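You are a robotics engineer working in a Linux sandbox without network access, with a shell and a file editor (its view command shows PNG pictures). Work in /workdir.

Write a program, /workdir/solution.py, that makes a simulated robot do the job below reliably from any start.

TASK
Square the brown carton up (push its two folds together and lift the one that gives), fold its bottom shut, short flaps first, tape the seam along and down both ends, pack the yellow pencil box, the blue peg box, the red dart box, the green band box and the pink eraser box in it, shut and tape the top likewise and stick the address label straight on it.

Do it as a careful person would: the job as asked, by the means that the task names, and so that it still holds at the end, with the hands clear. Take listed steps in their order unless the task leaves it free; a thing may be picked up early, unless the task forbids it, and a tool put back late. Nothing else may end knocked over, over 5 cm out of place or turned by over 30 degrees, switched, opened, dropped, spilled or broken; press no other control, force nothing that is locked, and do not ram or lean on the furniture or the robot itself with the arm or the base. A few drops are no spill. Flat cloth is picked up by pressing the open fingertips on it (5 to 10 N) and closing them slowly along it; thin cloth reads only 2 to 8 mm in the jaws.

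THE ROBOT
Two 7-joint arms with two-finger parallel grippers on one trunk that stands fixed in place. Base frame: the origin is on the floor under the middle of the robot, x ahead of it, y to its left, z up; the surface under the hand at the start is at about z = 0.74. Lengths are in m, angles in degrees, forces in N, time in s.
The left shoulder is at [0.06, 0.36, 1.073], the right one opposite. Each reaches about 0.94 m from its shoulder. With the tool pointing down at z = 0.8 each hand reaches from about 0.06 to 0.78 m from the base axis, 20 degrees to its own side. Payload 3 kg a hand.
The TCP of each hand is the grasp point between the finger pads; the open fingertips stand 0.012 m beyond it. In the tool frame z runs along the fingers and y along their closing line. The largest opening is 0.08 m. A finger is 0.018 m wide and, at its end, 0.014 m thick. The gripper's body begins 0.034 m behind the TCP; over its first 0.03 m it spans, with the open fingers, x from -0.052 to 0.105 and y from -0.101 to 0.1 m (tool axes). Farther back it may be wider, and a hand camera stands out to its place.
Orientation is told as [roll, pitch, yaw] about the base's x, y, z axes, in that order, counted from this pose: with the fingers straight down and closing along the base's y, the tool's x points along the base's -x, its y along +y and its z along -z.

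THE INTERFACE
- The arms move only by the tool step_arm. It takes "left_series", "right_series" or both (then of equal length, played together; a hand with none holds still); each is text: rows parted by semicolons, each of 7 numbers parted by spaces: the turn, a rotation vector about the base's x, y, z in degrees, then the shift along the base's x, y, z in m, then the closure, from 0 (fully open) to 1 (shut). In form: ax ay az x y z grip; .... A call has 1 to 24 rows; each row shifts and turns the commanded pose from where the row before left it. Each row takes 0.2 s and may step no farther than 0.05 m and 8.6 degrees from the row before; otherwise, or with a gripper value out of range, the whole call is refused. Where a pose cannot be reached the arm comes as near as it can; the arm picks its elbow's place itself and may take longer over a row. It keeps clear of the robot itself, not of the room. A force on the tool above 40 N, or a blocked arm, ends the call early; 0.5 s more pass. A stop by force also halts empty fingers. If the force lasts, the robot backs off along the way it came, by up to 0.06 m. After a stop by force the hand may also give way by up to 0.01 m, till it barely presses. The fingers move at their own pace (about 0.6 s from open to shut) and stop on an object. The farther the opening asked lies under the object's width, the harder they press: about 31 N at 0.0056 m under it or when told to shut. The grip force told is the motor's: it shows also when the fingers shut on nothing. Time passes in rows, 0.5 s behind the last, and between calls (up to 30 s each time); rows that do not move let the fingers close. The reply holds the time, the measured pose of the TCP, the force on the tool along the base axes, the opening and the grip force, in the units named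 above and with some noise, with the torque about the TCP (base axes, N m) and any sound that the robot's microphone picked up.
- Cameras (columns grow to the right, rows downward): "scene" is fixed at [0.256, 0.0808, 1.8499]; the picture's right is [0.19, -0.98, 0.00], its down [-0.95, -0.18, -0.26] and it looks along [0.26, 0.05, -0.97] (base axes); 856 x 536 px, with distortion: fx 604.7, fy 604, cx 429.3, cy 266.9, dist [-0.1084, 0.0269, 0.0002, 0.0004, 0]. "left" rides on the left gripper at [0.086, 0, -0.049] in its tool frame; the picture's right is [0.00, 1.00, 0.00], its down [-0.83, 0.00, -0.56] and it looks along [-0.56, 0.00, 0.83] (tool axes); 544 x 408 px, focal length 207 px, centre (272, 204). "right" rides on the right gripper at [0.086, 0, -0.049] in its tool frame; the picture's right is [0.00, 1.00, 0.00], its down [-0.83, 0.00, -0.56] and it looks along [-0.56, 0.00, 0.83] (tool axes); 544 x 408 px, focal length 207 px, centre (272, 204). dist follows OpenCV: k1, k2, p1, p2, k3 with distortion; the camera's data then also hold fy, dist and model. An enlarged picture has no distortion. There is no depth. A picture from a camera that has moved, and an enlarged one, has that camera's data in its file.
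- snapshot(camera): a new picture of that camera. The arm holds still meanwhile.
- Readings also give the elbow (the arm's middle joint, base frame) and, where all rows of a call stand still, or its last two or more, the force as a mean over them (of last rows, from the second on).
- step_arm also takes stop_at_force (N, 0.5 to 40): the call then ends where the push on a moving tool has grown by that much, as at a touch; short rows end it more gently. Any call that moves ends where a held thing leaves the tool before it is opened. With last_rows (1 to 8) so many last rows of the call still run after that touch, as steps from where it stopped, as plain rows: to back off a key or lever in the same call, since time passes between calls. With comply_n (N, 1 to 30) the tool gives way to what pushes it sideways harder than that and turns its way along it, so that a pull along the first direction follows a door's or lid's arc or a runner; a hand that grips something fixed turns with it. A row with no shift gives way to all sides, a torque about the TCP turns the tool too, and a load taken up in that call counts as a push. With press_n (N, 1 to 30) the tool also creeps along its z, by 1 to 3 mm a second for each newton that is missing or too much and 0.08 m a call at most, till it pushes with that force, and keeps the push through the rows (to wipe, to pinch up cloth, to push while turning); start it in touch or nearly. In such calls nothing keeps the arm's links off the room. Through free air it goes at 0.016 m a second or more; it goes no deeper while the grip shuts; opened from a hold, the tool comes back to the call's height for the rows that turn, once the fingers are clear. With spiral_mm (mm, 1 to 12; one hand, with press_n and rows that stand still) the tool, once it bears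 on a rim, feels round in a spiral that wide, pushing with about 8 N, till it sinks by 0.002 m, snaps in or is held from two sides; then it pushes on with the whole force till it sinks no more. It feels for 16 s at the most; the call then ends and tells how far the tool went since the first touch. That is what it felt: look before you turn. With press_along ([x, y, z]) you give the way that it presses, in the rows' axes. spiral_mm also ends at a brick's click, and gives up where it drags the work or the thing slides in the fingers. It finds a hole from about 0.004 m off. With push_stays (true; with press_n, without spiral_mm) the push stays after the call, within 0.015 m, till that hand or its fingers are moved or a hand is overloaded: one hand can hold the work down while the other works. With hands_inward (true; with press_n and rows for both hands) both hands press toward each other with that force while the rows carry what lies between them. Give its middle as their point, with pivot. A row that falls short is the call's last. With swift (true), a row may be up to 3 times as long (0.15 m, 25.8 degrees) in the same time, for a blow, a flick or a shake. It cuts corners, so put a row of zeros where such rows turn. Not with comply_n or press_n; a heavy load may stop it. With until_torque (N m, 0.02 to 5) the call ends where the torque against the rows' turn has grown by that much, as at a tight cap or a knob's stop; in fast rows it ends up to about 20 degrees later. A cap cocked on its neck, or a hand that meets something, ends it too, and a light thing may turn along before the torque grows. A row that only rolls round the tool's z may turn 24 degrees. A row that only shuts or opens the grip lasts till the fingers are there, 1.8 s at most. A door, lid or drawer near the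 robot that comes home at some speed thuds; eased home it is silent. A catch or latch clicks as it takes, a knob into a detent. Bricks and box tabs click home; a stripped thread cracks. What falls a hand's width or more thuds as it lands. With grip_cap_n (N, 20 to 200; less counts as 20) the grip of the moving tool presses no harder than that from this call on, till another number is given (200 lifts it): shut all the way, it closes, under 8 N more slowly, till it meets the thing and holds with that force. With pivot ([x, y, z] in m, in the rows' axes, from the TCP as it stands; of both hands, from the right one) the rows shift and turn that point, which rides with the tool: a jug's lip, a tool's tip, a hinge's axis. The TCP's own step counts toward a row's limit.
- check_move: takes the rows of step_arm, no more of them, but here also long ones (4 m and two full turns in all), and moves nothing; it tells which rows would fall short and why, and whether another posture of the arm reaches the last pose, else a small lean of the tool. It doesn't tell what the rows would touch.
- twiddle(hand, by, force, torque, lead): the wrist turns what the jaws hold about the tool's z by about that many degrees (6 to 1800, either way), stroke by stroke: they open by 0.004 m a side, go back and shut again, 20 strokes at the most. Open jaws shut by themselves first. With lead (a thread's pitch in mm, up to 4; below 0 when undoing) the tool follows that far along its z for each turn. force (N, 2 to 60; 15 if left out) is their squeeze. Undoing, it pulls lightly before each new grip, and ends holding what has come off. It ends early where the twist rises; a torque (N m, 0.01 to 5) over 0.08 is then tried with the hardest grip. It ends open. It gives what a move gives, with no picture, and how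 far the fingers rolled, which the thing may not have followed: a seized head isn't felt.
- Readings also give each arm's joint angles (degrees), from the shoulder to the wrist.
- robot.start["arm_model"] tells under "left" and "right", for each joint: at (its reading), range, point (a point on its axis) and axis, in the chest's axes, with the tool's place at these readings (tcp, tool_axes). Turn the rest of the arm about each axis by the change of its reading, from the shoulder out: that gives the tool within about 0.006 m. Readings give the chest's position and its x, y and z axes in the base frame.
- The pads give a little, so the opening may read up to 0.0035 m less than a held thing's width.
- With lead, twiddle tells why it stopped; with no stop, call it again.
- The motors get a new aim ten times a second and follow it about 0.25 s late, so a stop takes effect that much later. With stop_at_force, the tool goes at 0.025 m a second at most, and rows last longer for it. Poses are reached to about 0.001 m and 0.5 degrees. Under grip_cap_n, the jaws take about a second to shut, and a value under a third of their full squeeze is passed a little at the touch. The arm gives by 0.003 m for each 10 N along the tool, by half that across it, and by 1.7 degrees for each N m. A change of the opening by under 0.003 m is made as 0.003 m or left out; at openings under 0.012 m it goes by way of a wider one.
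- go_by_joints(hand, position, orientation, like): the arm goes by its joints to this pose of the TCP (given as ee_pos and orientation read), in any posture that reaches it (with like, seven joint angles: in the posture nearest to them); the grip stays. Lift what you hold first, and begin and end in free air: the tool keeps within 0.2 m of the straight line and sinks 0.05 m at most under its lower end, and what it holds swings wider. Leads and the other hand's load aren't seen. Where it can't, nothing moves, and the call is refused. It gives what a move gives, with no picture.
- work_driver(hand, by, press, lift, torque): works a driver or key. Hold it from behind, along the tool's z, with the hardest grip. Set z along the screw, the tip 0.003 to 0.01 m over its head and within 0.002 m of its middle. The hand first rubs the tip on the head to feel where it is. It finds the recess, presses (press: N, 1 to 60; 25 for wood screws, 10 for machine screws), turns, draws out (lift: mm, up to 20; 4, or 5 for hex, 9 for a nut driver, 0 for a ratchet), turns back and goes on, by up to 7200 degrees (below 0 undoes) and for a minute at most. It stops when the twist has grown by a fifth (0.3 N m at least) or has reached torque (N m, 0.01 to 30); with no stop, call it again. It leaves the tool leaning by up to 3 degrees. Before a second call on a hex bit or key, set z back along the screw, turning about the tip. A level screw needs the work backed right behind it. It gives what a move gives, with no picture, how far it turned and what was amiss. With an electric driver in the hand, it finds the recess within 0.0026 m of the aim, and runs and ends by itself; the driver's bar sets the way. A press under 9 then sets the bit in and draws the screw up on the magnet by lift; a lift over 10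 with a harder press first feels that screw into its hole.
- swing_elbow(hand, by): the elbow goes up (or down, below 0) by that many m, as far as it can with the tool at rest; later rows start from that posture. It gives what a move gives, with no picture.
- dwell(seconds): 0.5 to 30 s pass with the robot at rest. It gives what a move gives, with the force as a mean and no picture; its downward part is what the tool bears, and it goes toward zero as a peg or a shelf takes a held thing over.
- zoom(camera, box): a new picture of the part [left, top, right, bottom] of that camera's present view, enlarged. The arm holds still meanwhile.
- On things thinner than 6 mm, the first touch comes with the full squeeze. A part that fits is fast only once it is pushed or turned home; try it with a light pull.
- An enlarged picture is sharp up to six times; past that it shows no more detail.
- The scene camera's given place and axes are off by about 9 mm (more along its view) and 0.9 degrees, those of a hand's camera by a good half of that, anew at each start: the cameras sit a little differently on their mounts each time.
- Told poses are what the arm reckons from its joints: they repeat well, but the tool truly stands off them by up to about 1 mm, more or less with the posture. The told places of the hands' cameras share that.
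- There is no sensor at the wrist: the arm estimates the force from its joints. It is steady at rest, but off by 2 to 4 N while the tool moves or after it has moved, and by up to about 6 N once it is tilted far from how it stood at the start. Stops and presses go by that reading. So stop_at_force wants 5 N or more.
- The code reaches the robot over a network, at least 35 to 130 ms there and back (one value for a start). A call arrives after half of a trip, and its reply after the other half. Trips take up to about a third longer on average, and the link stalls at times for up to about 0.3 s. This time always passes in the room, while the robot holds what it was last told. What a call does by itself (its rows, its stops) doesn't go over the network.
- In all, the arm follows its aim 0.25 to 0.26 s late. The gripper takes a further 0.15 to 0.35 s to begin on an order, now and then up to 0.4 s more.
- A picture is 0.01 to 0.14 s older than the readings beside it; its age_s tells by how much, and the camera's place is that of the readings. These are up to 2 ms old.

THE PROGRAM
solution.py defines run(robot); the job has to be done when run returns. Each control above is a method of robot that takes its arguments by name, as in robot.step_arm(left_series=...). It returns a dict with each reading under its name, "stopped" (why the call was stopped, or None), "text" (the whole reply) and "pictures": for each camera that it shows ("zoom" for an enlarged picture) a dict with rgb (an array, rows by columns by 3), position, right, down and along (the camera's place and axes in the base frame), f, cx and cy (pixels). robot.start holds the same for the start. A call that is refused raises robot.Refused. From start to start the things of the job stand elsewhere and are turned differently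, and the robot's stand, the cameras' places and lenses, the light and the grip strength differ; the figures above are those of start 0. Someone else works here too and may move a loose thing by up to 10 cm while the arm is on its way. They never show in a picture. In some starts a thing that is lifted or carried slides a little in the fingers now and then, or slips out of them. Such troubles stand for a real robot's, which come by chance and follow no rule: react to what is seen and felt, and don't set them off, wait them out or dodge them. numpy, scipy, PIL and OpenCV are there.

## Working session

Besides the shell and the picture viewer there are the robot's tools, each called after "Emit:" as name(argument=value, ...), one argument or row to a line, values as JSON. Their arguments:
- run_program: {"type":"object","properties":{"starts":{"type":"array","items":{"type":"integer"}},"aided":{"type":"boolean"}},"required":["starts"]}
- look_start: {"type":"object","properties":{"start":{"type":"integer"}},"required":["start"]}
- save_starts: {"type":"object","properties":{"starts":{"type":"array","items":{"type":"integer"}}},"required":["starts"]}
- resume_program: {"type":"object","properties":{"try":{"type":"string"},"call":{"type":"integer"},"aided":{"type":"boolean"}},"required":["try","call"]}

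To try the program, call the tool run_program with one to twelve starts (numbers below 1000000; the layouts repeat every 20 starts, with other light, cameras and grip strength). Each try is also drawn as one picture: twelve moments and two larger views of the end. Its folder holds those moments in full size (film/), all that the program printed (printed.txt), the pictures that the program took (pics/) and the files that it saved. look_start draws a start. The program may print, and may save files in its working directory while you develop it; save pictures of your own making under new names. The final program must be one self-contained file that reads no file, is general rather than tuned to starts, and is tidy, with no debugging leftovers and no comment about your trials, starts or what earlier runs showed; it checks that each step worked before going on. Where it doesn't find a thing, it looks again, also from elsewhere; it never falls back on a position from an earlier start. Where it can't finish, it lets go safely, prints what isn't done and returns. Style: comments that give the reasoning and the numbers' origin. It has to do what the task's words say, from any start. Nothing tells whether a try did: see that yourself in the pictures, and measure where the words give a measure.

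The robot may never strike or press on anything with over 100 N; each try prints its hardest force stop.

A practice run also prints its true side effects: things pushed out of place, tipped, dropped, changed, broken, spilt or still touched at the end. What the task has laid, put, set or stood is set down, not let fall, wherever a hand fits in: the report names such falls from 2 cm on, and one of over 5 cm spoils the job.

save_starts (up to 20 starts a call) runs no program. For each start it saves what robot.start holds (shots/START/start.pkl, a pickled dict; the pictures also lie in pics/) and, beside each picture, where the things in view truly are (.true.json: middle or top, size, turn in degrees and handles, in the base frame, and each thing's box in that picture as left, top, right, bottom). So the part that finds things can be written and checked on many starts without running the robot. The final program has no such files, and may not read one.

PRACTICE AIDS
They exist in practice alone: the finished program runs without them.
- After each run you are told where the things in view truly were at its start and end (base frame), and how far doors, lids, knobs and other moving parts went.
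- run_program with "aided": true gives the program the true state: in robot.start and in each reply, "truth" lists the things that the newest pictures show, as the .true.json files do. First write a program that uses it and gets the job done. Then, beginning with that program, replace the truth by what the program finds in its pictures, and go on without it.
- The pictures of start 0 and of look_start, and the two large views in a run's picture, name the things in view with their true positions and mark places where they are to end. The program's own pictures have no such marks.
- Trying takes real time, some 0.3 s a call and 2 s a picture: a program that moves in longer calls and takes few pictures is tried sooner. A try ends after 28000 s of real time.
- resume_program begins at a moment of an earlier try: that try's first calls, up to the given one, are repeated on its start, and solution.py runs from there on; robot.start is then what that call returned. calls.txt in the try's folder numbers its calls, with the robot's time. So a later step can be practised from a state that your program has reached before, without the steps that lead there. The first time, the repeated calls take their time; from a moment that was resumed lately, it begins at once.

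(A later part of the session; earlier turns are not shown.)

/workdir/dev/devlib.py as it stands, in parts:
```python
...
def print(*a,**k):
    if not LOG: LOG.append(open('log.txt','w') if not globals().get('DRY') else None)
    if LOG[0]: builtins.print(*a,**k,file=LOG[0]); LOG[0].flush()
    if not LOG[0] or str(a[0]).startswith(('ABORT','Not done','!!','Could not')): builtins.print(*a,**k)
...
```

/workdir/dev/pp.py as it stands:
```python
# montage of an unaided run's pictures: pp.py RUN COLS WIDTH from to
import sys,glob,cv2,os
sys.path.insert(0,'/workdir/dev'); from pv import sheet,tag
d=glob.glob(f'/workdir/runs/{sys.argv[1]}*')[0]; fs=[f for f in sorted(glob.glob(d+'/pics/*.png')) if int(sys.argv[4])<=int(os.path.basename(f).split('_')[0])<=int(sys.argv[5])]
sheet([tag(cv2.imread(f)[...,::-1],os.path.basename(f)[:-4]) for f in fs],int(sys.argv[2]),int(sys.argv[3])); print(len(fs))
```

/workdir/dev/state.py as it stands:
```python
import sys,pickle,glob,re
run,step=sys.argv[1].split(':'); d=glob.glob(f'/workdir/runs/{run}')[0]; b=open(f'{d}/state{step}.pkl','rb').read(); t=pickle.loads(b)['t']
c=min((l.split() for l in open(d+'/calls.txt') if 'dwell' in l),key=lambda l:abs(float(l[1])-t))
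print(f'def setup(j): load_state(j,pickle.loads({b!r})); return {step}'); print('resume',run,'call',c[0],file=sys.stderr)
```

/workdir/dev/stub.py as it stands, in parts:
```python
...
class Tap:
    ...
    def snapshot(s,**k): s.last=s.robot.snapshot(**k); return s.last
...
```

View /workdir/pics/m.png

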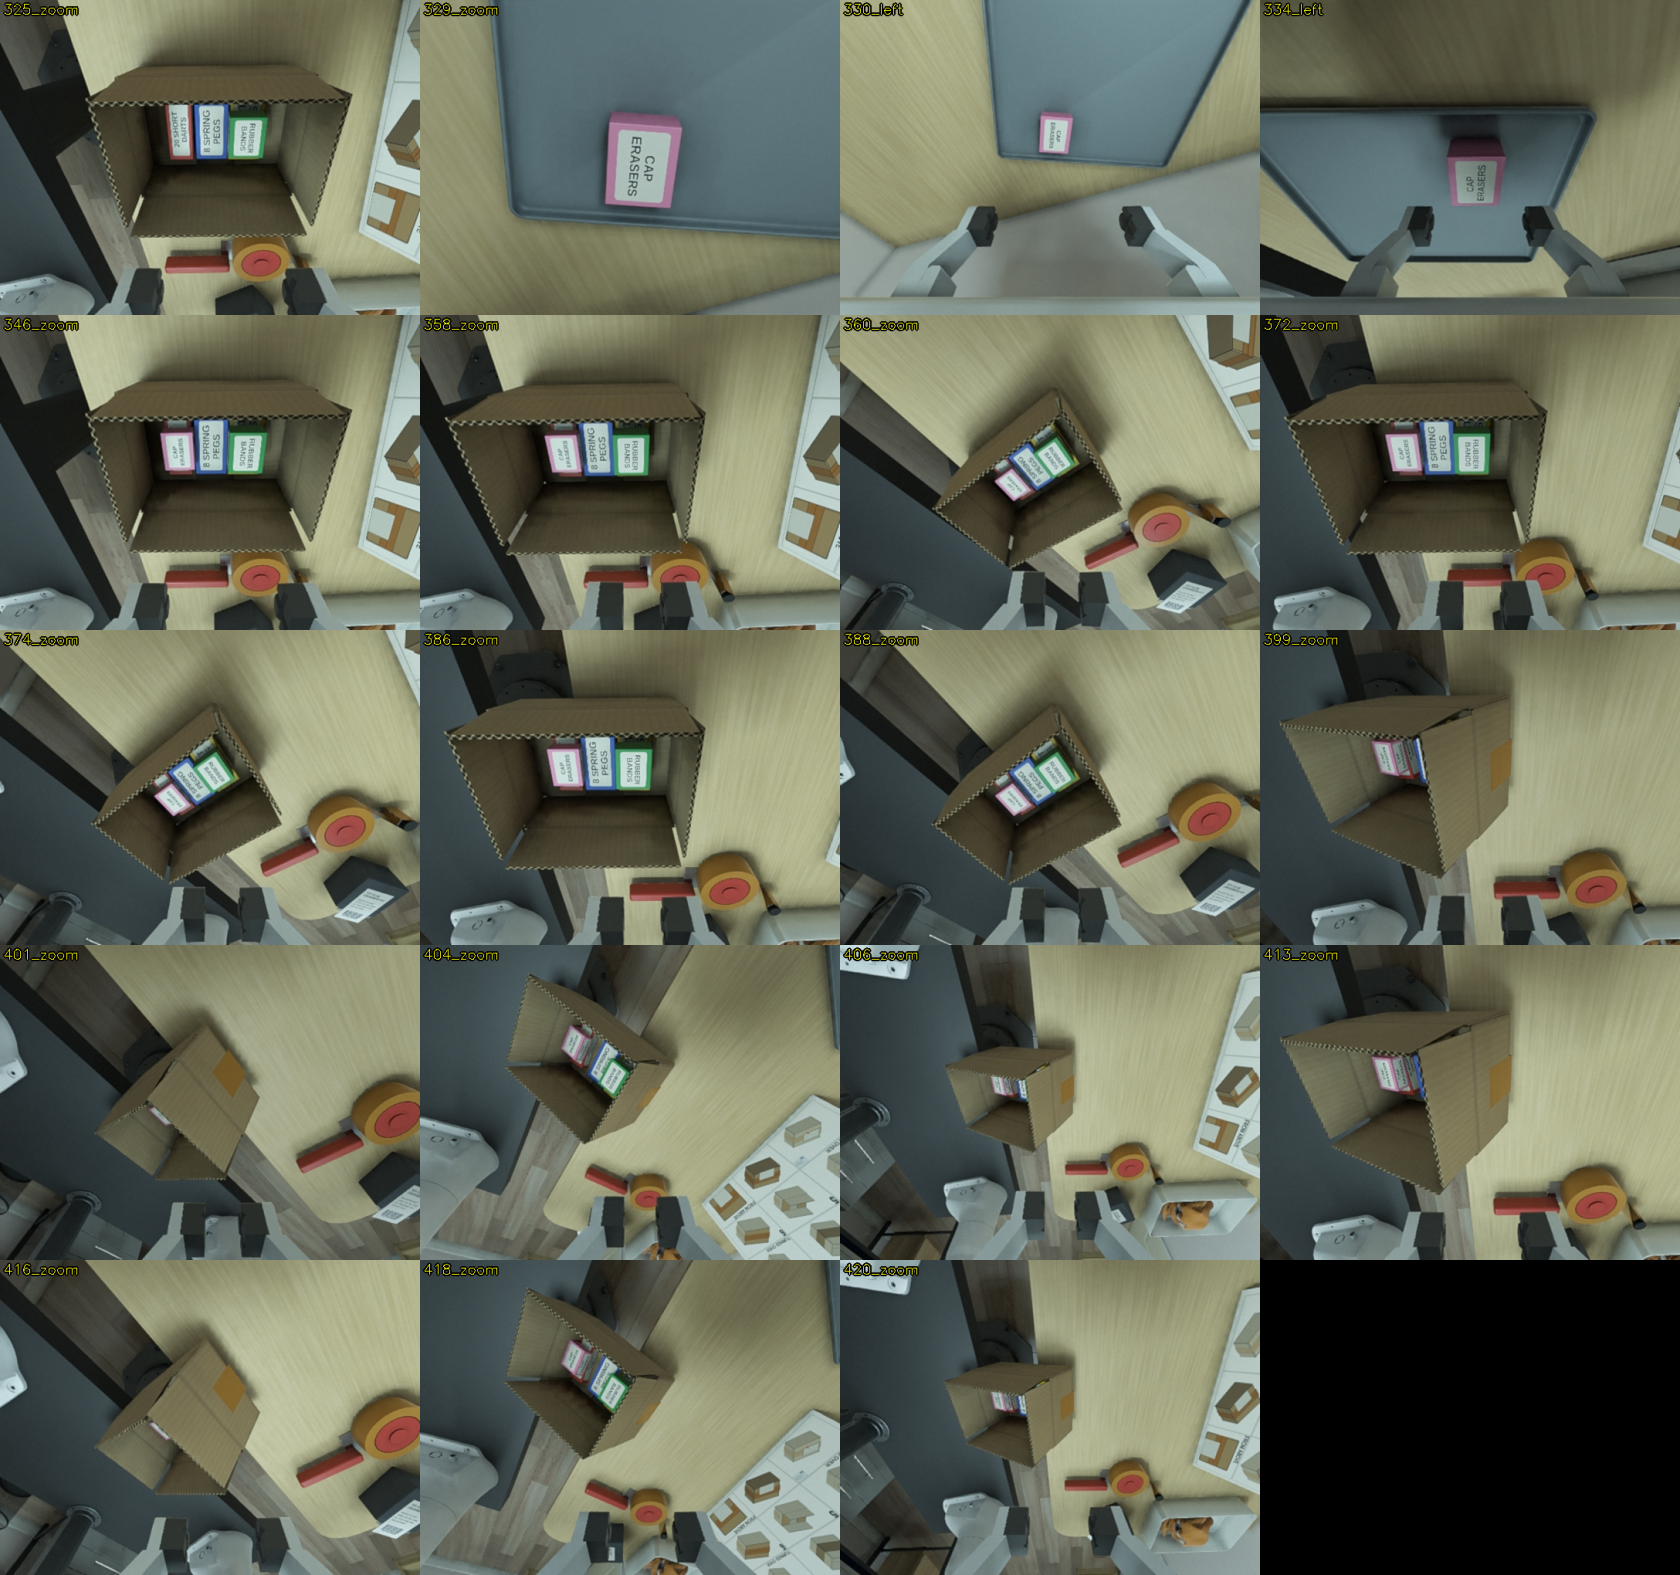

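View /workdir/runs/127_start224/film.png

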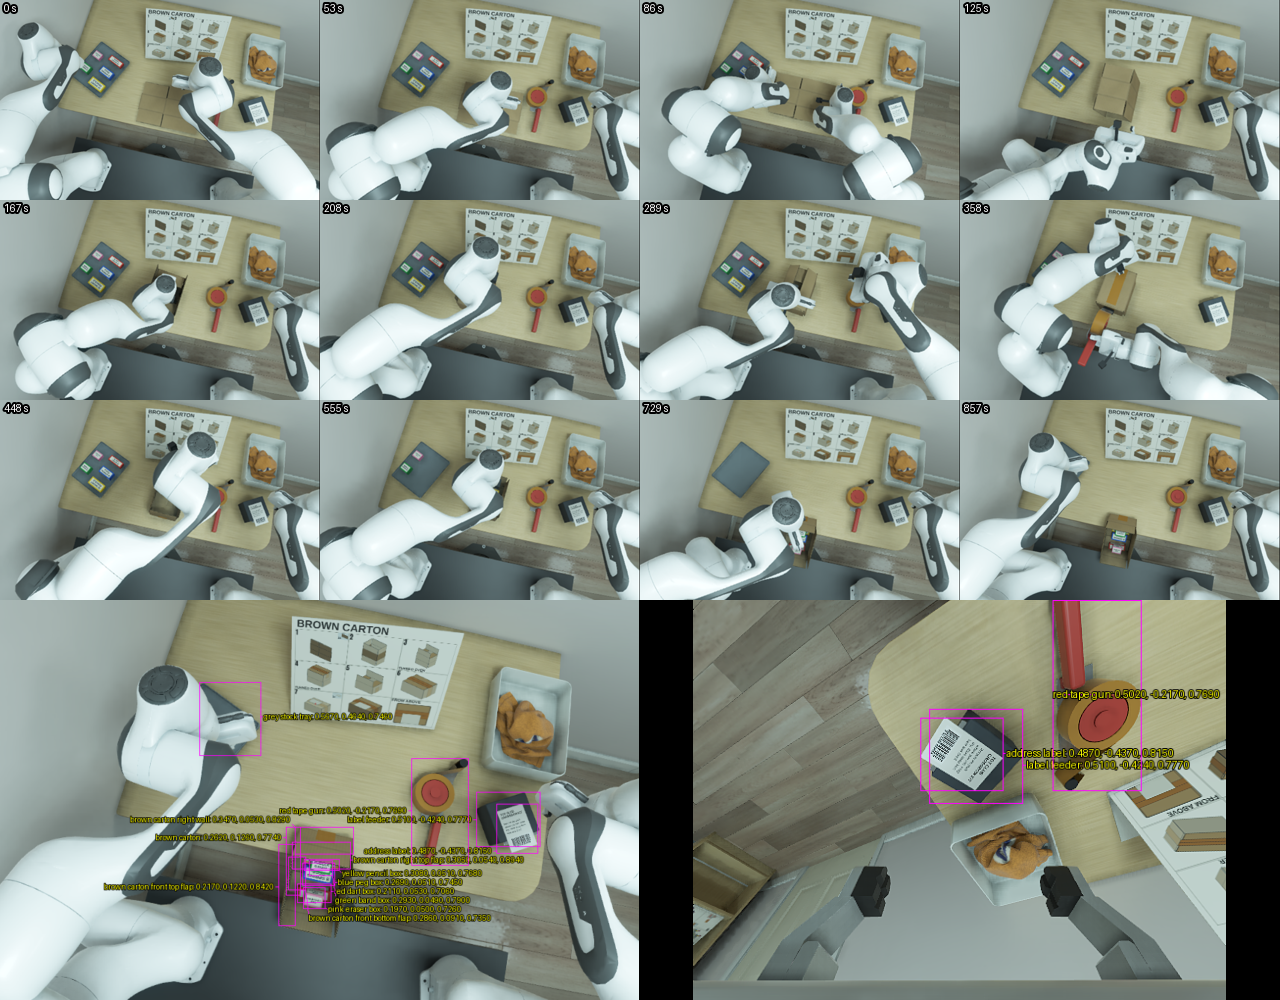

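```bash
cd /workdir; python3 dev/pp.py 127_start224 4 420 72 240; grep -n "class Carton" -A125 dev/things.py
```

```text
20
37:class Carton:
38-    """The carton: flat or lying on a short wall, with the end in work toward the robot, or standing with it up.
39-
40-    u points to that end, s along the long walls (when it stands, toward the robot), n across them (then
41-    to the right), and m along the short walls, skew degrees off n. flaps[end, side] holds the folds:
42-    end 0 is the one in work, and the sides are those toward s, -s, n and -n.
43-    """
44-
45-    def __init__(self, x, y, yaw, skew, stance, flaps=np.zeros((2, 4))):
46-        self.x, self.y, self.yaw, self.skew, self.stance = x, y, yaw, skew, stance
47-        self.flaps = np.array(flaps, float)
48-        self.depth = LID - CARD / 2 if self.flaps[1].min() > 80 else RIM  # to the other end
49-        front = -heading(yaw)
50-        right = vec(-front[1], front[0], 0)
51-        if stance == STANDING:
52-            self.u, self.s, self.n, height = Z, front, right, self.depth
53-        elif stance == LYING:
54-            self.u, self.s, self.n = front, right * sin(skew) - Z * cos(skew), right * cos(skew) + Z * sin(skew)
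55-            height = CARD + LONG / 2 * cos(skew)
56-        else:
57-            self.u, self.s, self.n, height = front, right, Z, CARD + SHORT / 2 * cos(skew)
58-        self.m = self.n * cos(skew) + self.s * sin(skew)
59-        self.centre = vec(x, y, TABLE + height)
60-        self.axes = np.c_[self.s, self.n, self.u]
61-        self.top = self.centre + self.u * LID
62-
63-    def but(self, **changes):
64-        return Carton(**{**{k: getattr(self, k) for k in ("x", "y", "yaw", "skew", "stance", "flaps")}, **changes})
65-
66-    def is_near(self, other, distance, degrees):
67-        return self.stance == other.stance and np.linalg.norm(self.centre - other.centre) < distance \
68-            and abs(wrap(self.yaw - other.yaw, 180)) < degrees
69-
70-    def folded(self, sides, degrees):
71-        flaps = self.flaps.copy()
72-        flaps[0, sides] = degrees
73-        return self.but(flaps=flaps)
74-
75-    def wall(self, side):
76-        """Middle of a wall's inner face, the way along it, its inward normal, its length and its flaps' crease."""
77-        k = 1 - 2 * (side % 2)
78-        if side < 2:
79-            outward = self.s * cos(self.skew) - self.n * sin(self.skew)
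80-            return self.centre + k * self.s * LONG / 2, self.m, -k * outward, SHORT, SHORT_CREASE
81-        return self.centre + k * self.m * SHORT / 2, self.s, -k * self.n, LONG, LONG_CREASE
82-
83-    def corners(self):
84-        reach = LID if self.flaps[0].min() > 80 else RIM
85-        box = grid((-LONG / 2 - CARD, LONG / 2 + CARD), (-SHORT / 2 - CARD, SHORT / 2 + CARD), (-self.depth, reach))
86-        return self.centre + box @ np.array([self.s, self.m, self.u])
87-
88-    def slabs(self):
89-        """Walls and flaps, each as a corner and the three edges from there."""
90-        slabs = []
91-        for side in range(4):
92-            middle, way, inward, length, crease = self.wall(side)
93-            slabs.append((middle - way * length / 2 - self.u * crease, way * length, self.u * 2 * crease, -inward * CARD))
94-            length -= 2 * SLIT
95-            for end, a in zip((self.u, -self.u), self.flaps[:, side]):
96-                slabs.append((middle - way * length / 2 + end * crease, way * length,
97-                              (end * cos(a) + inward * sin(a)) * FLAP, (end * sin(a) - inward * cos(a)) * CARD))
98-        return np.array(slabs)
```

View /workdir/pics/m.png

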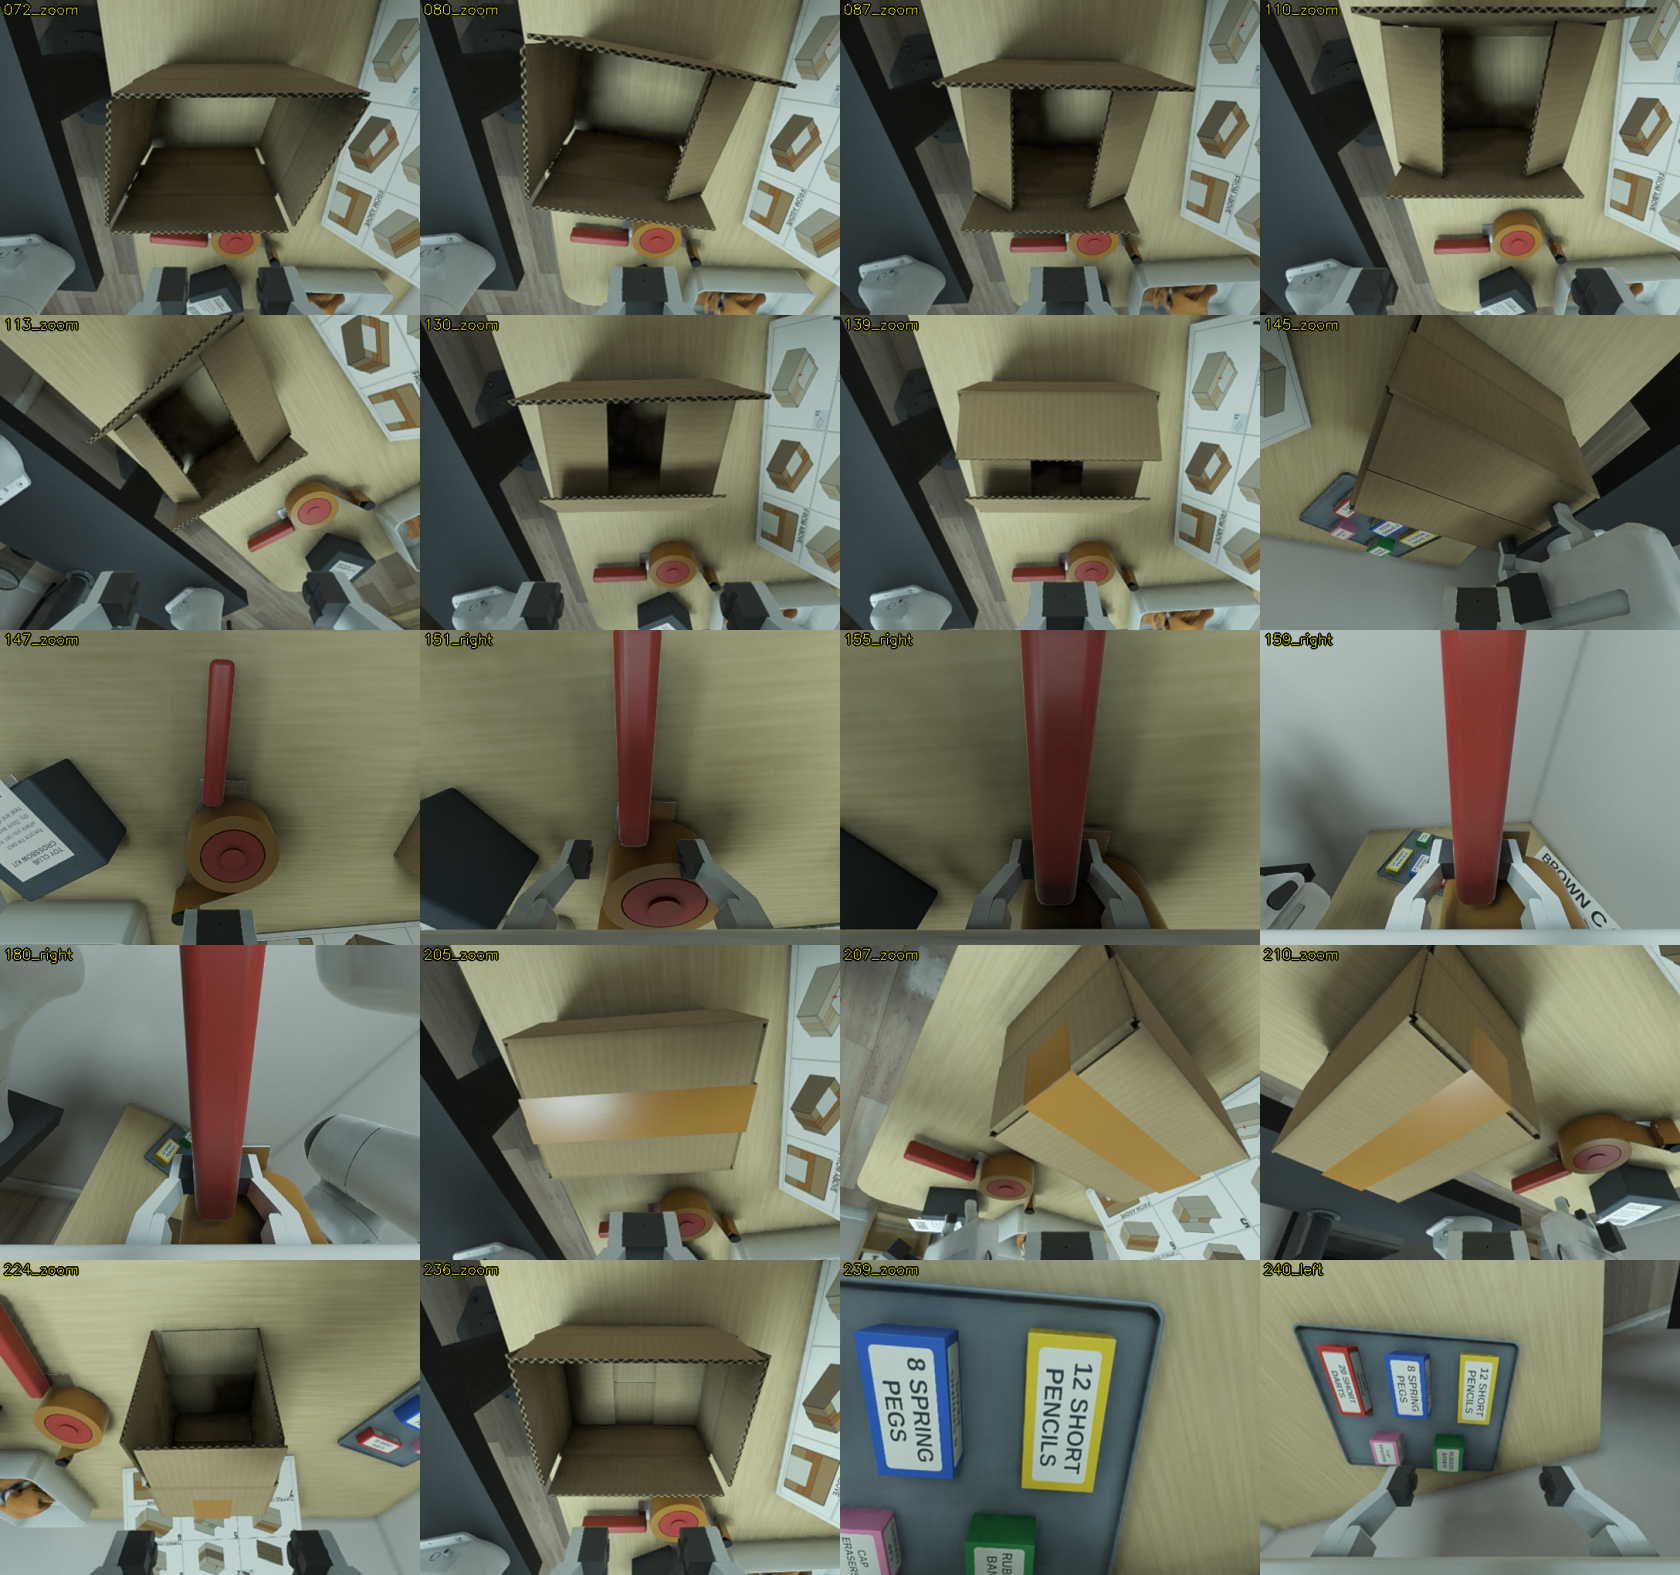

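```bash
cd /workdir; sed -n 50,125p runs/127_start224/calls.txt | tr '\n' ';'; echo; grep -n "def see_carton" -A42 dev/job.py; grep -n "def carton\b\|def carton(\|def fit_carton\|def .*carton" dev/vision.py; cat dev/mk.sh dev/fin.sh; cat dev/run.py
```

```text
50 128.1 s step_arm;51 129.4 s step_arm;52 130.5 s dwell;53 134.1 s step_arm;54 135.6 s step_arm;55 136.7 s dwell;56 137.6 s step_arm;57 140.7 s go_by_joints;58 140.7 s zoom;59 147.7 s go_by_joints;60 149.0 s step_arm;61 153.2 s step_arm;62 155.3 s step_arm;63 156.4 s go_by_joints;64 156.5 s zoom;65 161.9 s go_by_joints;66 162.7 s step_arm;67 166.8 s step_arm;68 169.0 s step_arm;69 170.2 s go_by_joints;70 170.3 s zoom;71 174.9 s go_by_joints;72 176.2 s step_arm;73 177.8 s step_arm;74 179.5 s step_arm;75 180.5 s dwell;76 184.1 s go_by_joints;77 185.0 s step_arm;78 187.1 s step_arm;79 189.4 s step_arm;80 190.6 s step_arm;81 192.5 s step_arm;82 193.6 s dwell;83 195.5 s step_arm;84 197.4 s step_arm;85 198.5 s dwell;86 201.8 s go_by_joints;87 205.0 s go_by_joints;88 208.0 s go_by_joints;89 208.0 s zoom;90 227.8 s go_by_joints;91 227.8 s zoom;92 239.3 s go_by_joints;93 240.6 s step_arm;94 242.1 s step_arm;95 243.3 s step_arm;96 244.3 s dwell;97 247.7 s go_by_joints;98 248.5 s step_arm;99 250.6 s step_arm;100 252.2 s step_arm;101 254.3 s step_arm;102 256.9 s dwell;103 258.9 s step_arm;104 260.2 s step_arm;105 261.3 s go_by_joints;106 261.4 s zoom;107 270.6 s go_by_joints;108 271.9 s step_arm;109 275.4 s step_arm;110 278.0 s dwell;111 279.5 s step_arm;112 280.5 s step_arm;113 283.5 s go_by_joints;114 283.5 s zoom;115 288.5 s go_by_joints;116 290.1 s step_arm;117 292.8 s step_arm;118 294.4 s go_by_joints;119 294.4 s zoom;120 300.8 s go_by_joints;121 300.8 s zoom;122 302.4 s go_by_joints;123 304.2 s step_arm;124 304.2 s snapshot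;125 305.8 s step_arm;
137:    def see_carton(self, arm, side=None, slant=25):
138-        """Measure the carton. A fit counts near where it was expected, or where it shows from two sides."""
139-        expected = self.carton
140-        if expected.skew > 80:
141-            point, side, slant, distance, size = expected.centre, -X, 20, 0.3, 0.55
142-        elif expected.stance != STANDING:  # its open end tells the most
143-            point, side, slant, distance, size = expected.centre + expected.u * 0.05, -X, 45, 0.32, 0.55
144-        else:
145-            point, distance, size = vec(expected.x, expected.y, expected.corners()[:, 2].max() - 0.04), 0.25, 0.44
146-            side = arm.sign * expected.n if side is None else side
147-        earlier = [expected]
148-        for turn, more in ((0, 0), (35 * arm.sign, 0.04), (-35 * arm.sign, 0.08), (0, 0.12)):
149-            try:
150-                self.carton_view = self.view(arm, point, rot(Z, turn) @ side, slant, distance + more, size + 3 * more)
151-            except NoWay:
152-                continue
153-            found, fit = self.eyes.carton(self.carton_view, [*earlier, *self.others])
154-            if fit > SURE and any(found.is_near(carton, 0.03, 10) for carton in (*earlier, *self.others)) or \
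155-                    fit > LIKELY and any(found.is_near(carton, 0.012, 4) for carton in earlier):
156-                return self.keep(found)
157-            if fit > LIKELY:
158-                earlier.append(found)
159-        raise Failed(f"no {expected.stance} carton is to be seen")
160-
161-    def survey(self):
162-        """Four pictures with each hand, well turned against each other, tell how the cameras sit and where things lie."""
163-        views = []
164-        for arm in (self.right, self.left):
165-            out = -arm.sign * Y
166-            for spot, lean, by, camera in ((vec(0.40, 0, 1.10) + out * 0.12, X, 12, -X),
167-                                           (vec(0.50, 0, 1.02) + out * 0.14, out, 12, out - 0.5 * X),
168-                                           (vec(0.46, 0, 1.04) + out * 0.10, out, 10, -out - 0.5 * X)):
169-                self.reach(arm, (spot, leaning(lean, by, camera)))
170-                views.append(self.eyes.look(arm))
171-            self.park(arm)
172-            views.append(self.eyes.look(arm))
173-        self.keep(self.eyes.calibrate(views))
174-        self.wall, self.leaflet, tray = self.eyes.bounds(views)
175-        if not len(tray):
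176-            raise Failed("the stock tray is not to be seen")
177-        for name in BOXES:
178-            found = self.eyes.box(views[-1], name) or self.eyes.box(views[-2], name)
179-            self.seen[name] = found[0] if found else tray.mean(0)
300:    def settle(self, views, carton, reaches, pairs=()):
328:    def carton(self, view, guesses):
330:        def support(carton):
333:        def score(carton):
429:    def inside(self, view, carton, name):
434:    def gapes(self, view, carton):
455:    def label_slant(self, view, carton):
#!/bin/bash
# development build: stdin may override things (LAST, def setup(job) -> index of first step); STATE=run:step resumes from a saved state
cd /workdir; { cat dev/core.py dev/motion.py dev/things.py dev/vision.py dev/devlib.py dev/stub.py dev/job.py; echo; echo 'Eyes=TrueEyes; LAST=99; TRIES=5
def setup(j): return 0'
if [ -n "$STATE" ]; then python3 dev/state.py $STATE; fi
cat -; cat <<'F'
def run(robot):
    j=Job(robot); j.eyes.job=j; k=setup(j)
    for i,(name,step) in enumerate(j.steps()):
        if i<k or i>LAST: continue
        j.now=name; t=robot.dwell(seconds=.5)['time']; print('##',i,name,f"t={t:.0f}")
        if not globals().get('DRY'): pickle.dump(dump_state(j,t),open(f'state{i}.pkl','wb'))
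        if not j.carry_out(name,step,TRIES): print('ABORT'); return
F
} > solution.py
#!/bin/bash
# final build
cd /workdir; cat dev/head.py dev/core.py dev/motion.py dev/things.py dev/vision.py dev/job.py dev/run.py | grep -v '# DEV$' > solution.py; python3 -m py_compile solution.py; python3 -m pyflakes solution.py 2>/dev/null; wc -l solution.py


def run(robot):
    job = Job(robot)
    steps = job.steps()
    for i, (name, step) in enumerate(steps):
        if not job.carry_out(name, step):
            print("Not done:", "; ".join(name for name, _ in steps[i:]))
            return
    print("Done: the carton is packed, taped and labelled.")
```

```bash
cd /workdir; sed -n 1,330p dev/motion.py
```

```text
# ---------------------------------------------------------------- moving


def gap(a, b):
    """Least distance between two sets of balls, for each posture of the first."""
    apart = np.linalg.norm(a[0][..., :, None, :] - b[0], axis=-1)
    return (apart - a[1][:, None] - b[1]).min((-1, -2))


class Mover:
    """The robot's controls in terms of poses (TCP, tool axes), with the checks that they lack."""

    def __init__(self, robot):
        self.robot = robot
        reading = robot.dwell(seconds=0.5)
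        self.chest = np.array(reading["chest position"])
        self.arms = self.left, self.right = Arm("left", self.chest), Arm("right", self.chest)
        self.sounds = []
        self.wall = 0.51  # y of the room's wall: just beside the left shoulder till it has been seen
        self.leaflet = 0.62  # x of the leaflet's foot, likewise at its nearest
        self.blocks = {}  # things that stand in the way, as (lowest corner, highest corner)
        self.trails = {arm: [] for arm in self.arms}  # the postures that each arm last came through
        self.seen = {}  # where each loose thing was last seen or held
        self.read(reading)
        for arm in self.arms:
            arm.pose = arm.measured
            arm.grip = 1.0 if arm.squeeze > 5 else float(np.clip(1 - arm.width / 0.08, 0, 1))

    def read(self, reply):
        for arm in self.arms:
            turn = Rotation.from_euler("xyz", reply[arm.name + "_orientation"], degrees=True)
            arm.measured = (np.array(reply[arm.name + "_ee_pos"]), turn.as_matrix() @ DOWN)
            arm.joints = np.array(reply[arm.name + "_joint angles"])
            arm.force = np.array(reply[arm.name + "_ft_force"])
            arm.moment = np.array(reply[arm.name + "_moment"])
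            arm.width, arm.squeeze = reply[arm.name + "_width"], reply[arm.name + "_gripper_force"]
        for line in reply["text"].split("\n"):
            if line.startswith("heard"):
                self.sounds += line.split(":", 1)[1].replace(",", " ").split()
        return reply

    def other(self, arm):
        return self.right if arm is self.left else self.left

    def check(self, stopped, moved=()):
        """After a call: raise what went wrong in it."""
        if stopped:
            for arm in moved:
                arm.pose = arm.measured
        for arm in self.arms:
            if arm.thing and (arm.width < arm.held / 2 - 0.002 or arm in moved and "left the tool" in (stopped or "")):
                thing, self.seen[arm.thing] = arm.thing, vec(*arm.measured[0][:2], TABLE + 0.02)
                arm.carry()
                raise Failed(f"the {thing} has slipped out of the fingers")
        if stopped:
            raise Failed("the arm was stopped: " + stopped)

    def wait(self, seconds=0.5):
        self.check(self.read(self.robot.dwell(seconds=seconds))["stopped"])

    def rows(self, ways, step=0.045, turn=8.0):
        """Take one hand, or both in step, through poses (TCP, axes[, closure]), by so many m and degrees a row."""
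        ways = {arm: [way] if isinstance(way, tuple) else way for arm, way in ways.items()}
        lines = {arm: [] for arm in ways}
        for i in range(len(next(iter(ways.values())))):
            legs = {arm: split(lines[arm][-1] if i else arm.pose, way[i], step, turn) for arm, way in ways.items()}
            n = max(leg[0] for leg in legs.values())
            for arm, way in ways.items():
                grip = way[i][2] if len(way[i]) > 2 else lines[arm][-1][2] if i else arm.grip
                lines[arm] += [(*legs[arm][1](k / n), grip) for k in range(1, n + 1)]
        self.audit(lines)  # DEV
        for first in range(0, len(next(iter(lines.values()))), 24):
            series = {}
            for arm, line in lines.items():
                text = []
                for p, R, arm.grip in line[first:first + 24]:
                    text.append(" ".join(f"{v:.6f}" for v in (*turn_between(arm.pose[1], R), *(p - arm.pose[0]), arm.grip)))
                    arm.pose = (p, R)
                series[arm.name + "_series"] = "; ".join(text)
            self.check(self.read(self.robot.step_arm(**series))["stopped"], lines)

    def line(self, arm, poses, **options):
        self.rows({arm: poses}, **options)

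    def shift(self, arm, by, **options):
        self.line(arm, (arm.pose[0] + by, arm.pose[1]), **options)

    def jaws(self, arm, opening):
        """Set the opening (m) and wait for the fingers."""
        self.line(arm, (*arm.pose, max(0, 1 - opening / 0.08)))
        self.wait()

    def off_leaflet(self, points):
        """Distance from the leaflet, a sheet of 0.297 m that leans back by 27 degrees."""
        x, z = points[..., 0], points[..., 2] - TABLE
        return np.maximum(cos(27) * (self.leaflet - x) + sin(27) * z, z - 0.297 * cos(27))

    def room(self, arm, q, in_transit, against=None):
        """Clearance of postures, 1 being ample and 0 a touch or a joint at its end.

        At work the hand is meant to be near things, so then only the arm is kept off them.
        against gives postures of the other arm, where it will not stay as it is.
        """
        centres, radii = arm.balls(q)
        x, y, z = np.moveaxis(centres, -1, 0)
        free = self.off_leaflet(centres)
        free = np.minimum(free, z - TABLE - 0.08)  # the label feeder is the tallest of the low things
        free = np.minimum(free, x + 0.2)  # what stands behind the robot is never seen
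        for low, high in self.blocks.values():
            free = np.minimum(free, np.linalg.norm(np.clip(centres, low, high) - centres, axis=-1))
        free = (free - radii)[..., :None if in_transit else ARM_BALLS].min(-1)
        own = np.linalg.norm(centres[..., ARM_BALLS - 4:, None, :] - centres[..., None, :SHOULDER_BALLS, :], axis=-1)
        own = (own - radii[ARM_BALLS - 4:, None] - radii[:SHOULDER_BALLS]).min((-1, -2))
        own = np.minimum(own, np.linalg.norm(centres[..., SHOULDER_BALLS + 1, :] - self.chest, axis=-1) - 0.22)  # elbow and trunk
        other = self.other(arm)
        apart = np.min([gap((centres, radii), other.balls(p)) for p in ([other.joints] if against is None else against)], 0)
        # Nearer than about 0.02 m to itself the robot swings an elbow away, on the left into the wall.
        return np.stack([joint_margin(q) / 20, (self.wall - (y + radii).max(-1)) / 0.025, free / 0.03,
                         (own - 0.015) / 0.04, (apart - 0.02) / 0.04])

    def is_clear(self, arm, postures, berth):
        """Whether the straight way in joint space through postures keeps berth (m) off things. Its ends may be nearer."""
        if min(map(joint_margin, postures[1:])) < 2:
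            return False
        way = np.concatenate([np.linspace(a, b, 4 + int(np.abs(b - a).max() / 5)) for a, b in zip(postures, postures[1:])])
        tcp = arm.links(way)[0][6]
        gone = np.r_[0, np.cumsum(np.linalg.norm(np.diff(tcp, axis=0), axis=1))]
        room = self.room(arm, way, True)[1:]
        needed = np.minimum(room[:, :1] + gone / 0.15, room[:, -1:] + (gone[-1] - gone) / 0.15)
        needed = np.minimum(needed, vec(0.4, berth / 0.03, 0.4, 0.4)[:, None])
        return (room > needed - 0.1).all() and tcp[:, 2].min() > min(tcp[0, 2], tcp[-1, 2]) - 0.03

    def choose(self, arm, poses, against=None):
        """Postures for the first pose, ranked by the clearance on the rows through the others."""
        q = arm.postures(poses[0])
        q = q[(np.abs(q[:, 0]) < 100) & (np.abs(q[:, 2]) < 130)]  # upper arm neither behind the back nor wrung
        if not len(q):
            return q, q[:, 0]
        q = q[::max(1, len(q) // 70)]
        path = arm.follow(q, poses)
        keep = np.unique(np.linspace(0, path.shape[1] - 1, 12).round().astype(int))
        clear = np.minimum(self.room(arm, path[:, keep], False, against).min((0, 2)), joint_margin(path).min(1) / 20)
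        # A joint that whirls on a short row tells of a singular posture, where the model can't be trusted.
        clear = np.minimum(clear, (32 - np.abs(np.diff(path, axis=1)).max((1, 2), initial=0)) / 16)
        order = np.argsort(np.abs(q - arm.joints).sum(1) / 2000 + np.abs(q[:, 2]) / 300 - np.minimum(clear, 1))
        return q[order], clear[order]

    def reach(self, arm, poses, against=None):
        """Go through free air to the first pose, in a posture that suits the rows through the others."""
        poses = [poses] if isinstance(poses, tuple) else poses
        options, clear = self.choose(arm, poses, against)
        goals = options[clear > max(0, clear.max(initial=0) - 0.35)][:6]
        self.plan_note(arm, options, clear, poses, against)  # DEV
        for _ in range(3):
            # A fast swing strays from the model by a centimetre or so: a narrow way is the second choice.
            way = next((w for berth, count in ((0.045, 60), (0.012, None)) for w in islice(self.ways(arm, goals, poses[0]), count)
                        if self.is_clear(arm, [arm.joints] + w, berth)), None)
            if way is None:
                break
            self.trails[arm] = [arm.joints] + way[:-1]
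            try:
                for q in way:
                    self.swing(arm, q)
                return
            except self.robot.Refused as refusal:
                print("  !refused", refusal, np.round(arm.joints), np.round(q))  # DEV
                goals = goals[np.abs(goals - way[-1]).max(1) > 10]
        raise NoWay(f"the {arm.name} arm finds no clear way to {np.round(poses[0][0], 2)}")

    def swing(self, arm, goal):
        """Go straight in joint space, in pieces so nearly straight for the tool that go_by_joints keeps to them."""
        start = arm.joints
        origins, axes = arm.links(start + (goal - start) * np.linspace(0, 1, 9)[:, None])
        tcp, R = origins[6], axes[6][-1]
        if np.linalg.norm(tcp - np.linspace(tcp[0], tcp[-1], 9), axis=1).max() < 0.12 and \
                tcp[:, 2].min() > min(tcp[0, 2], tcp[-1, 2]) - 0.03 and np.abs(goal - start).max() < 150:
            angles = Rotation.from_matrix(R @ DOWN).as_euler("xyz", degrees=True)
            try:
                reply = self.read(self.robot.go_by_joints(
                    hand=arm.name, position=tcp[-1].tolist(), orientation=angles.tolist(), like=goal.tolist()))
            except self.robot.Refused:  # it refuses wide turns of a loaded hand, but not their halves
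                if np.abs(goal - start).max() < 25:
                    raise
            else:
                arm.pose = (tcp[-1], R)
                self.way_note(arm, goal)  # DEV
                return self.check(reply["stopped"], [arm])
        self.swing(arm, (start + goal) / 2)
        self.swing(arm, goal)

    def ways(self, arm, goals, pose):
        """Ways to the goal postures: straight, over higher poses, back by the last way, by ever wider detours."""
        yield from ([q] for q in goals)
        for rise in (0.06, 0.12, 0.2):
            above_start = arm.follow(arm.joints, [arm.pose, (arm.pose[0] + rise * Z, arm.pose[1])])[-1]
            for q in goals:
                above_goal = arm.follow(q, [pose, (pose[0] + rise * Z, pose[1])])[-1]
                yield from ([above_goal, q], [above_start, q], [above_start, above_goal, q])
        yield from (self.trails[arm][::-1] + [q] for q in goals)
        chance = np.random.default_rng(0)
        for spread in np.linspace(8, 50, 120):
            for q in goals[:3]:
                ends = [arm.follow(p, [at, (at[0] + 0.05 * Z, at[1])])[-1] for p, at in ((arm.joints, arm.pose), (q, pose))]
                yield [ends[0], np.mean(ends, 0) + chance.normal(0, spread, 7), ends[1], q]
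```

```bash
cd /workdir; cat > dev/probe.py <<'E'
import numpy as np
def run(robot):
    s=robot.start
    for k in ('time','left_ee_pos','left_ft_force','left_width','right_ee_pos','right_orientation','right_ft_force','stopped'):
        print(k,s.get(k))
    for cam in ('scene','left','right'):
        r=robot.snapshot(camera=cam)
        for t in r.get('truth',[]):
            if 'carton' in str(t.get('name','')) and cam=='left': print({k:(np.round(v,3).tolist() if not isinstance(v,(str,dict)) else v) for k,v in t.items() if k in('name','middle','turn','turned','turned_to','angle','top')})
E
cp dev/probe.py solution.py; cat dev/stub.py | head -60; cat dev/state.py; sed -n 1,80p dev/devlib.py
```

```text
# ---- truth-based eyes (development only)
import pickle
WALLS=[([0.42, 0.548], 0.69), ([0.511, 0.321], 0.548), ([0.821, 0.501], 0.698), ([0.618, 0.349], 0.645), ([0.47, 0.457], 0.65), ([0.495, 0.38], 0.545), ([0.559, 0.437], 0.555), ([0.485, 0.352], 0.605), ([0.41, 0.441], 0.547), ([0.563, 0.292], 0.55), ([0.606, 0.3], 0.592), ([0.645, 0.355], 0.548), ([0.53, 0.258], 0.54), ([0.638, 0.315], 0.548), ([0.45, 0.35], 0.55), ([0.495, 0.463], 0.592), ([0.582, 0.435], 0.586), ([0.476, 0.444], 0.54), ([0.343, 0.403], 0.52), ([0.64, 0.357], 0.64)]
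class Tap:
    """keeps the last picture reply"""
    def __init__(s,robot): s.robot=robot
    def snapshot(s,**k): s.last=s.robot.snapshot(**k); return s.last
    def zoom(s,**k): s.last=s.robot.zoom(**k); return s.last
RealEyes=Eyes
def true_flat(T):
    P=[];A=[]
    for k,o in (('brown carton',.07),('back wall',-.07),('left wall',.1),('right wall',-.1)):
        if k in T: P.append((np.array(T[k]['centre'][:2]),o))
    for k,t in T.items():
        if k.endswith('wall'): a=np.array(t['axis'][:2]); A.append(a*np.sign(a[0]))
        if k.endswith('flap'): a=np.array(t['axis'][:2]); a=a*np.sign(a[1]); A.append(vec(a[1],-a[0]))
    if not A or not P: return None
    a=unit(np.mean(A,0)); e=vec(-a[1],a[0]); c=np.mean([p-e*o for p,o in P],0)
    return Carton(*c,np.degrees(np.arctan2(a[1],a[0])),88,FLAT)
def true_gun(T):
    if 'red tape gun' not in T: return None
    t=T['red tape gun']; u=heading(t['yaw']); w=np.cross(Z,u); p=np.array(t['centre'])+u*(.138+GUN_GRIP[0])+w*(-.052+GUN_GRIP[1]); p[2]=GUN_MIDDLE; return p,u
def true_box(T,name): t=T.get(name); return t and (np.array(t['centre']),heading(t['yaw']),t['size'])
def true_label(T): t=T.get('address label'); return t and (np.array(t['centre']),heading(wrap(t['yaw']+90,180)))
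def true_tray(T): t=T['grey stock tray']; return np.array(t['centre'])+grid((-.5,.5),(-.5,.5),(0,))*vec(*t['size'])@rot(Z,t['yaw']).T
def true_bounds(K):
    l=K.get('carton leaflet',dict(centre=[.75],yaw=-90)); foot=l['centre'][0]-.0965-abs(.2*sin(l['yaw']+90))*.5
    return min(WALLS,key=lambda a:np.linalg.norm(np.array(a[0])-K['yellow pencil box']['centre'][:2]))[1],foot
def told(name,o,t):
    print('   ',name,'None' if o is None else f3(o[0],3)+f' {bearing(o[1]):.0f}','' if t is None else 'true '+f3(t[0],3) if o is None else 'err '+f3((o[0]-t[0])*1e3)+f' {wrap(bearing(o[1])-bearing(t[1]),180):.1f}')
def told_carton(o,T,guess):
    try: t=true_flat(T) if o.skew>80 else true_carton(T,o or guess)
    except Exception as e: t=None
    if o is None: print('   carton None',guess.stance,'' if t is None else f'true ({t.x:.3f},{t.y:.3f}) {t.yaw:.1f} {t.skew:.1f} '+f3(t.flaps[0],0)); return t
    print(f'   {o.stance} ({o.x:.3f},{o.y:.3f}) d({(o.x-guess.x)*1e3:.0f},{(o.y-guess.y)*1e3:.0f}) yaw {o.yaw:.1f} skew {o.skew:.1f}',f3(o.flaps[0],0),f'q{getattr(o,"quality",0):.2f}',
          '' if t is None else f'err ({(o.x-t.x)*1e3:.1f},{(o.y-t.y)*1e3:.1f}) {o.yaw-t.yaw:.1f} {o.skew-t.skew:.1f} '+(f3(o.flaps[0]-t.flaps[0],0) if np.abs(o.flaps[0]-t.flaps[0]).max()>4.5 else '')); return t
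class TrueEyes(RealEyes):
    """the real finders; saves views and logs their errors against the truth"""
    def __init__(s,robot):
        super().__init__(Tap(robot)); s.n=0; s.quiet=False; s.known={t['name'].replace('brown carton ',''):t for t in robot.start.get('truth',[])}
    def look(s,arm,point=None,size=None):
        v=super().look(arm,point,size); r=s.robot.last; pic=r['pictures'].get('zoom') or r['pictures'][arm.name]; v.T={t['name'].replace('brown carton ',''):t for t in r.get('truth',[])}; s.known.update(v.T)
        s.n+=1; v.rec=dict(pic=pic,arm=arm.name,pose=arm.measured,truth=v.T,step=getattr(s.job,'now',''),joints={a.name:a.joints for a in s.job.arms},widths={a.name:a.width for a in s.job.arms},poses={a.name:a.measured for a in s.job.arms},cams={k:dict(vars(c)) for k,c in s.cameras.items()},carton=s.job.carton and vars(s.job.carton),caller=sys._getframe(2).f_code.co_name); v.n=s.n; s.save(v); return v
    def save(s,v,**k): v.rec.update(k); pickle.dump(v.rec,open(f'view{v.n:03d}.pkl','wb'))
    def handle(s,v): o=super().handle(v); s.save(v,kind='handle',answer=o); return o
    def calibrate(s,views):
        o=super().calibrate(views); told_carton(o,views[0].T,o); print('   mounts',*[f3(c.mount*1e3) for c in s.cameras.values()])
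        for v in views: s.save(v,cams={k:dict(vars(c)) for k,c in s.cameras.items()})
        return o
    def bounds(s,views):
        o=super().bounds(views); K=s.known
        try: t=true_bounds(K); print(f'   wall {o[0]:.3f} ({t[0]:.3f}) leaflet {o[1]:.3f} ({t[1]:.3f}) tray {o[2][:,1].min():.3f} ({true_tray(K)[:,1].min():.3f})')
        except (KeyError,ValueError): print('   bounds',o[:2])
        return o
    def gun(s,v): o=super().gun(v); s.save(v,kind='gun',answer=o); told(f'gun{v.n}'+(f' tilt {np.degrees(np.arccos(o[2][2])):.0f}' if o and o[2][2]<1 else ''),o,true_gun(v.T)); return o
    def gapes(s,v,c): o=super().gapes(v,c); print(f'   dark {s.dark:.2f}'); return o
    def box(s,v,name): o=super().box(v,name); s.save(v,kind=name,answer=o); told(name.split()[0]+str(v.n),o,true_box(v.T,name)); return o
    def label(s,v,*a): o=super().label(v,*a); s.save(v,kind='label',answer=o); told(f'label{v.n}',o,true_label(v.T)); return o
import sys,pickle,glob,re
run,step=sys.argv[1].split(':'); d=glob.glob(f'/workdir/runs/{run}')[0]; b=open(f'{d}/state{step}.pkl','rb').read(); t=pickle.loads(b)['t']
c=min((l.split() for l in open(d+'/calls.txt') if 'dwell' in l),key=lambda l:abs(float(l[1])-t))
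print(f'def setup(j): load_state(j,pickle.loads({b!r})); return {step}'); print('resume',run,'call',c[0],file=sys.stderr)


# ---- development aids (left out of the final file)
np.set_printoptions(precision=4, suppress=True, linewidth=200)
A=vec; T0=TABLE
import builtins
LOG=[]
def print(*a,**k):
    if not LOG: LOG.append(open('log.txt','w') if not globals().get('DRY') else None)
    if LOG[0]: builtins.print(*a,**k,file=LOG[0]); LOG[0].flush()
    if not LOG[0] or str(a[0]).startswith(('ABORT','Not done','!!','Could not')): builtins.print(*a,**k)
def f3(v,n=1): return '('+','.join(f'{x:.{n}f}' for x in v)+')'
def _audit(s,lines):
    for arm,line in lines.items():
        path=arm.follow(arm.joints,[arm.pose]+line); r=s.room(arm,path,False).min(1)
        if len(lines)>1: r=r[:4]
        if 'square' in s.now: r[2]=1
        if r.min()<.0 and getattr(s,'warned',0)<6: s.warned=getattr(s,'warned',0)+1; print('  !audit',arm.name,'lim/wall/free/own/other',f3(r,2),f3(line[-1][0],3),f3(path[-1],0))
Mover.audit=_audit
def _pn(s,arm,o,c,poses,against):
    if len(c)==0: print('  !plan',arm.name,'no IK',f3(poses[0][0],3))
    elif c.max()<.4:
        k=c.argmax(); P=arm.follow(o[k],poses); r=s.room(arm,P,False,against); print('  !plan',arm.name,sys._getframe(2).f_code.co_name,f3(r.min(1),2),f3(r.argmin(1)/max(1,len(P)-1),1),f3(o[k],0),'->',f3(P[r.min(0).argmin()],0))
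import sys
Mover.plan_note=_pn
Mover.way_note=lambda s,arm,q: np.abs(q-arm.joints).max()>4 and print('  !way',arm.name,f3(q,0),f3(arm.joints,0))
def _show(s,tag='',*arms):
    print(f'[{tag}]'+''.join(f" |{a.name[0].upper()} {f3(a.measured[0]*1000,0)} e{f3((a.measured[0]-a.pose[0])*1000)} F{f3(a.force)} w{a.width*1000:.1f}" for a in arms or s.arms),*s.sounds); s.sounds.clear()
Mover.show=_show
def _look(s,p,w=0.5,c='scene'):
    if c=='scene':
        if not hasattr(s,'cam'): s.cam=s.robot.start.get('pictures',{}).get('scene') or s.robot.snapshot(camera='scene')['pictures']['scene']
        k=s.cam
    else:
        P,R=getattr(s,c).measured; k=dict(position=P+R@A(.086,0,-.049),right=R@Y,down=R@A(-.827,0,-.562),along=R@A(-.562,0,.827),f=206.9,cx=272,cy=204)
    d=np.asarray(p)-k['position']; z=d@k['along']; u=k['cx']+k['f']*(d@k['right'])/z; v=k['cy']+k['f']*(d@k['down'])/z; a=k['f']*w/2/z
    W,H=(856,536) if c=='scene' else (544,408); a=min(a,W/2); b=a*H/W
    u=min(max(u,a),W-a); v=min(max(v,b),H-b)
    r=s.robot.zoom(camera=c,box=[int(max(0,u-a)),int(max(0,v-b)),int(min(W,u+a)),int(min(H,v+b))])
    s.truth={t['name'].replace('brown carton ',''):t for t in r.get('truth',[])}
    T=s.truth; print('   ',{k.replace(' flap','').replace('bottom','b').replace('top','t'):v['now'] for k,v in T.items() if 'now' in v and(abs(v['now'])>2.5 and abs(v['now']-90)>1.5)}, [T['brown carton'][k] for k in('centre','yaw','tilt')] if 'brown carton' in T else '')
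    return r['pictures']['zoom']
Mover.look=_look
Mover.q=lambda s: print('   q',f3(s.left.joints,0),f3(s.right.joints,0))
def dump_state(j,t):
    d={k:v for k,v in vars(j).items() if k not in('robot','eyes','left','right','arms','carton','cam','truth','others','carton_view','trails')}
    return dict(t=t,job=d,carton=j.carton and vars(j.carton),arms=[(a.pose,a.grip,a.load) for a in j.arms],cams={k:dict(vars(c)) for k,c in j.eyes.cameras.items()},n=j.eyes.n,known=j.eyes.known)
def load_state(j,s):
    vars(j).update(s['job']); j.eyes.n,j.eyes.known=s['n'],s['known']
    for k,c in s['cams'].items(): vars(j.eyes.cameras[k]).update(c)
    if s['carton']: j.carton=Carton(**{k:s['carton'][k] for k in("x", "y", "yaw", "skew", "stance", "flaps")})
    for a,v in zip(j.arms,s['arms']): a.pose,a.grip,a.load=v
    if s['carton']: j.see_carton(j.left)
```

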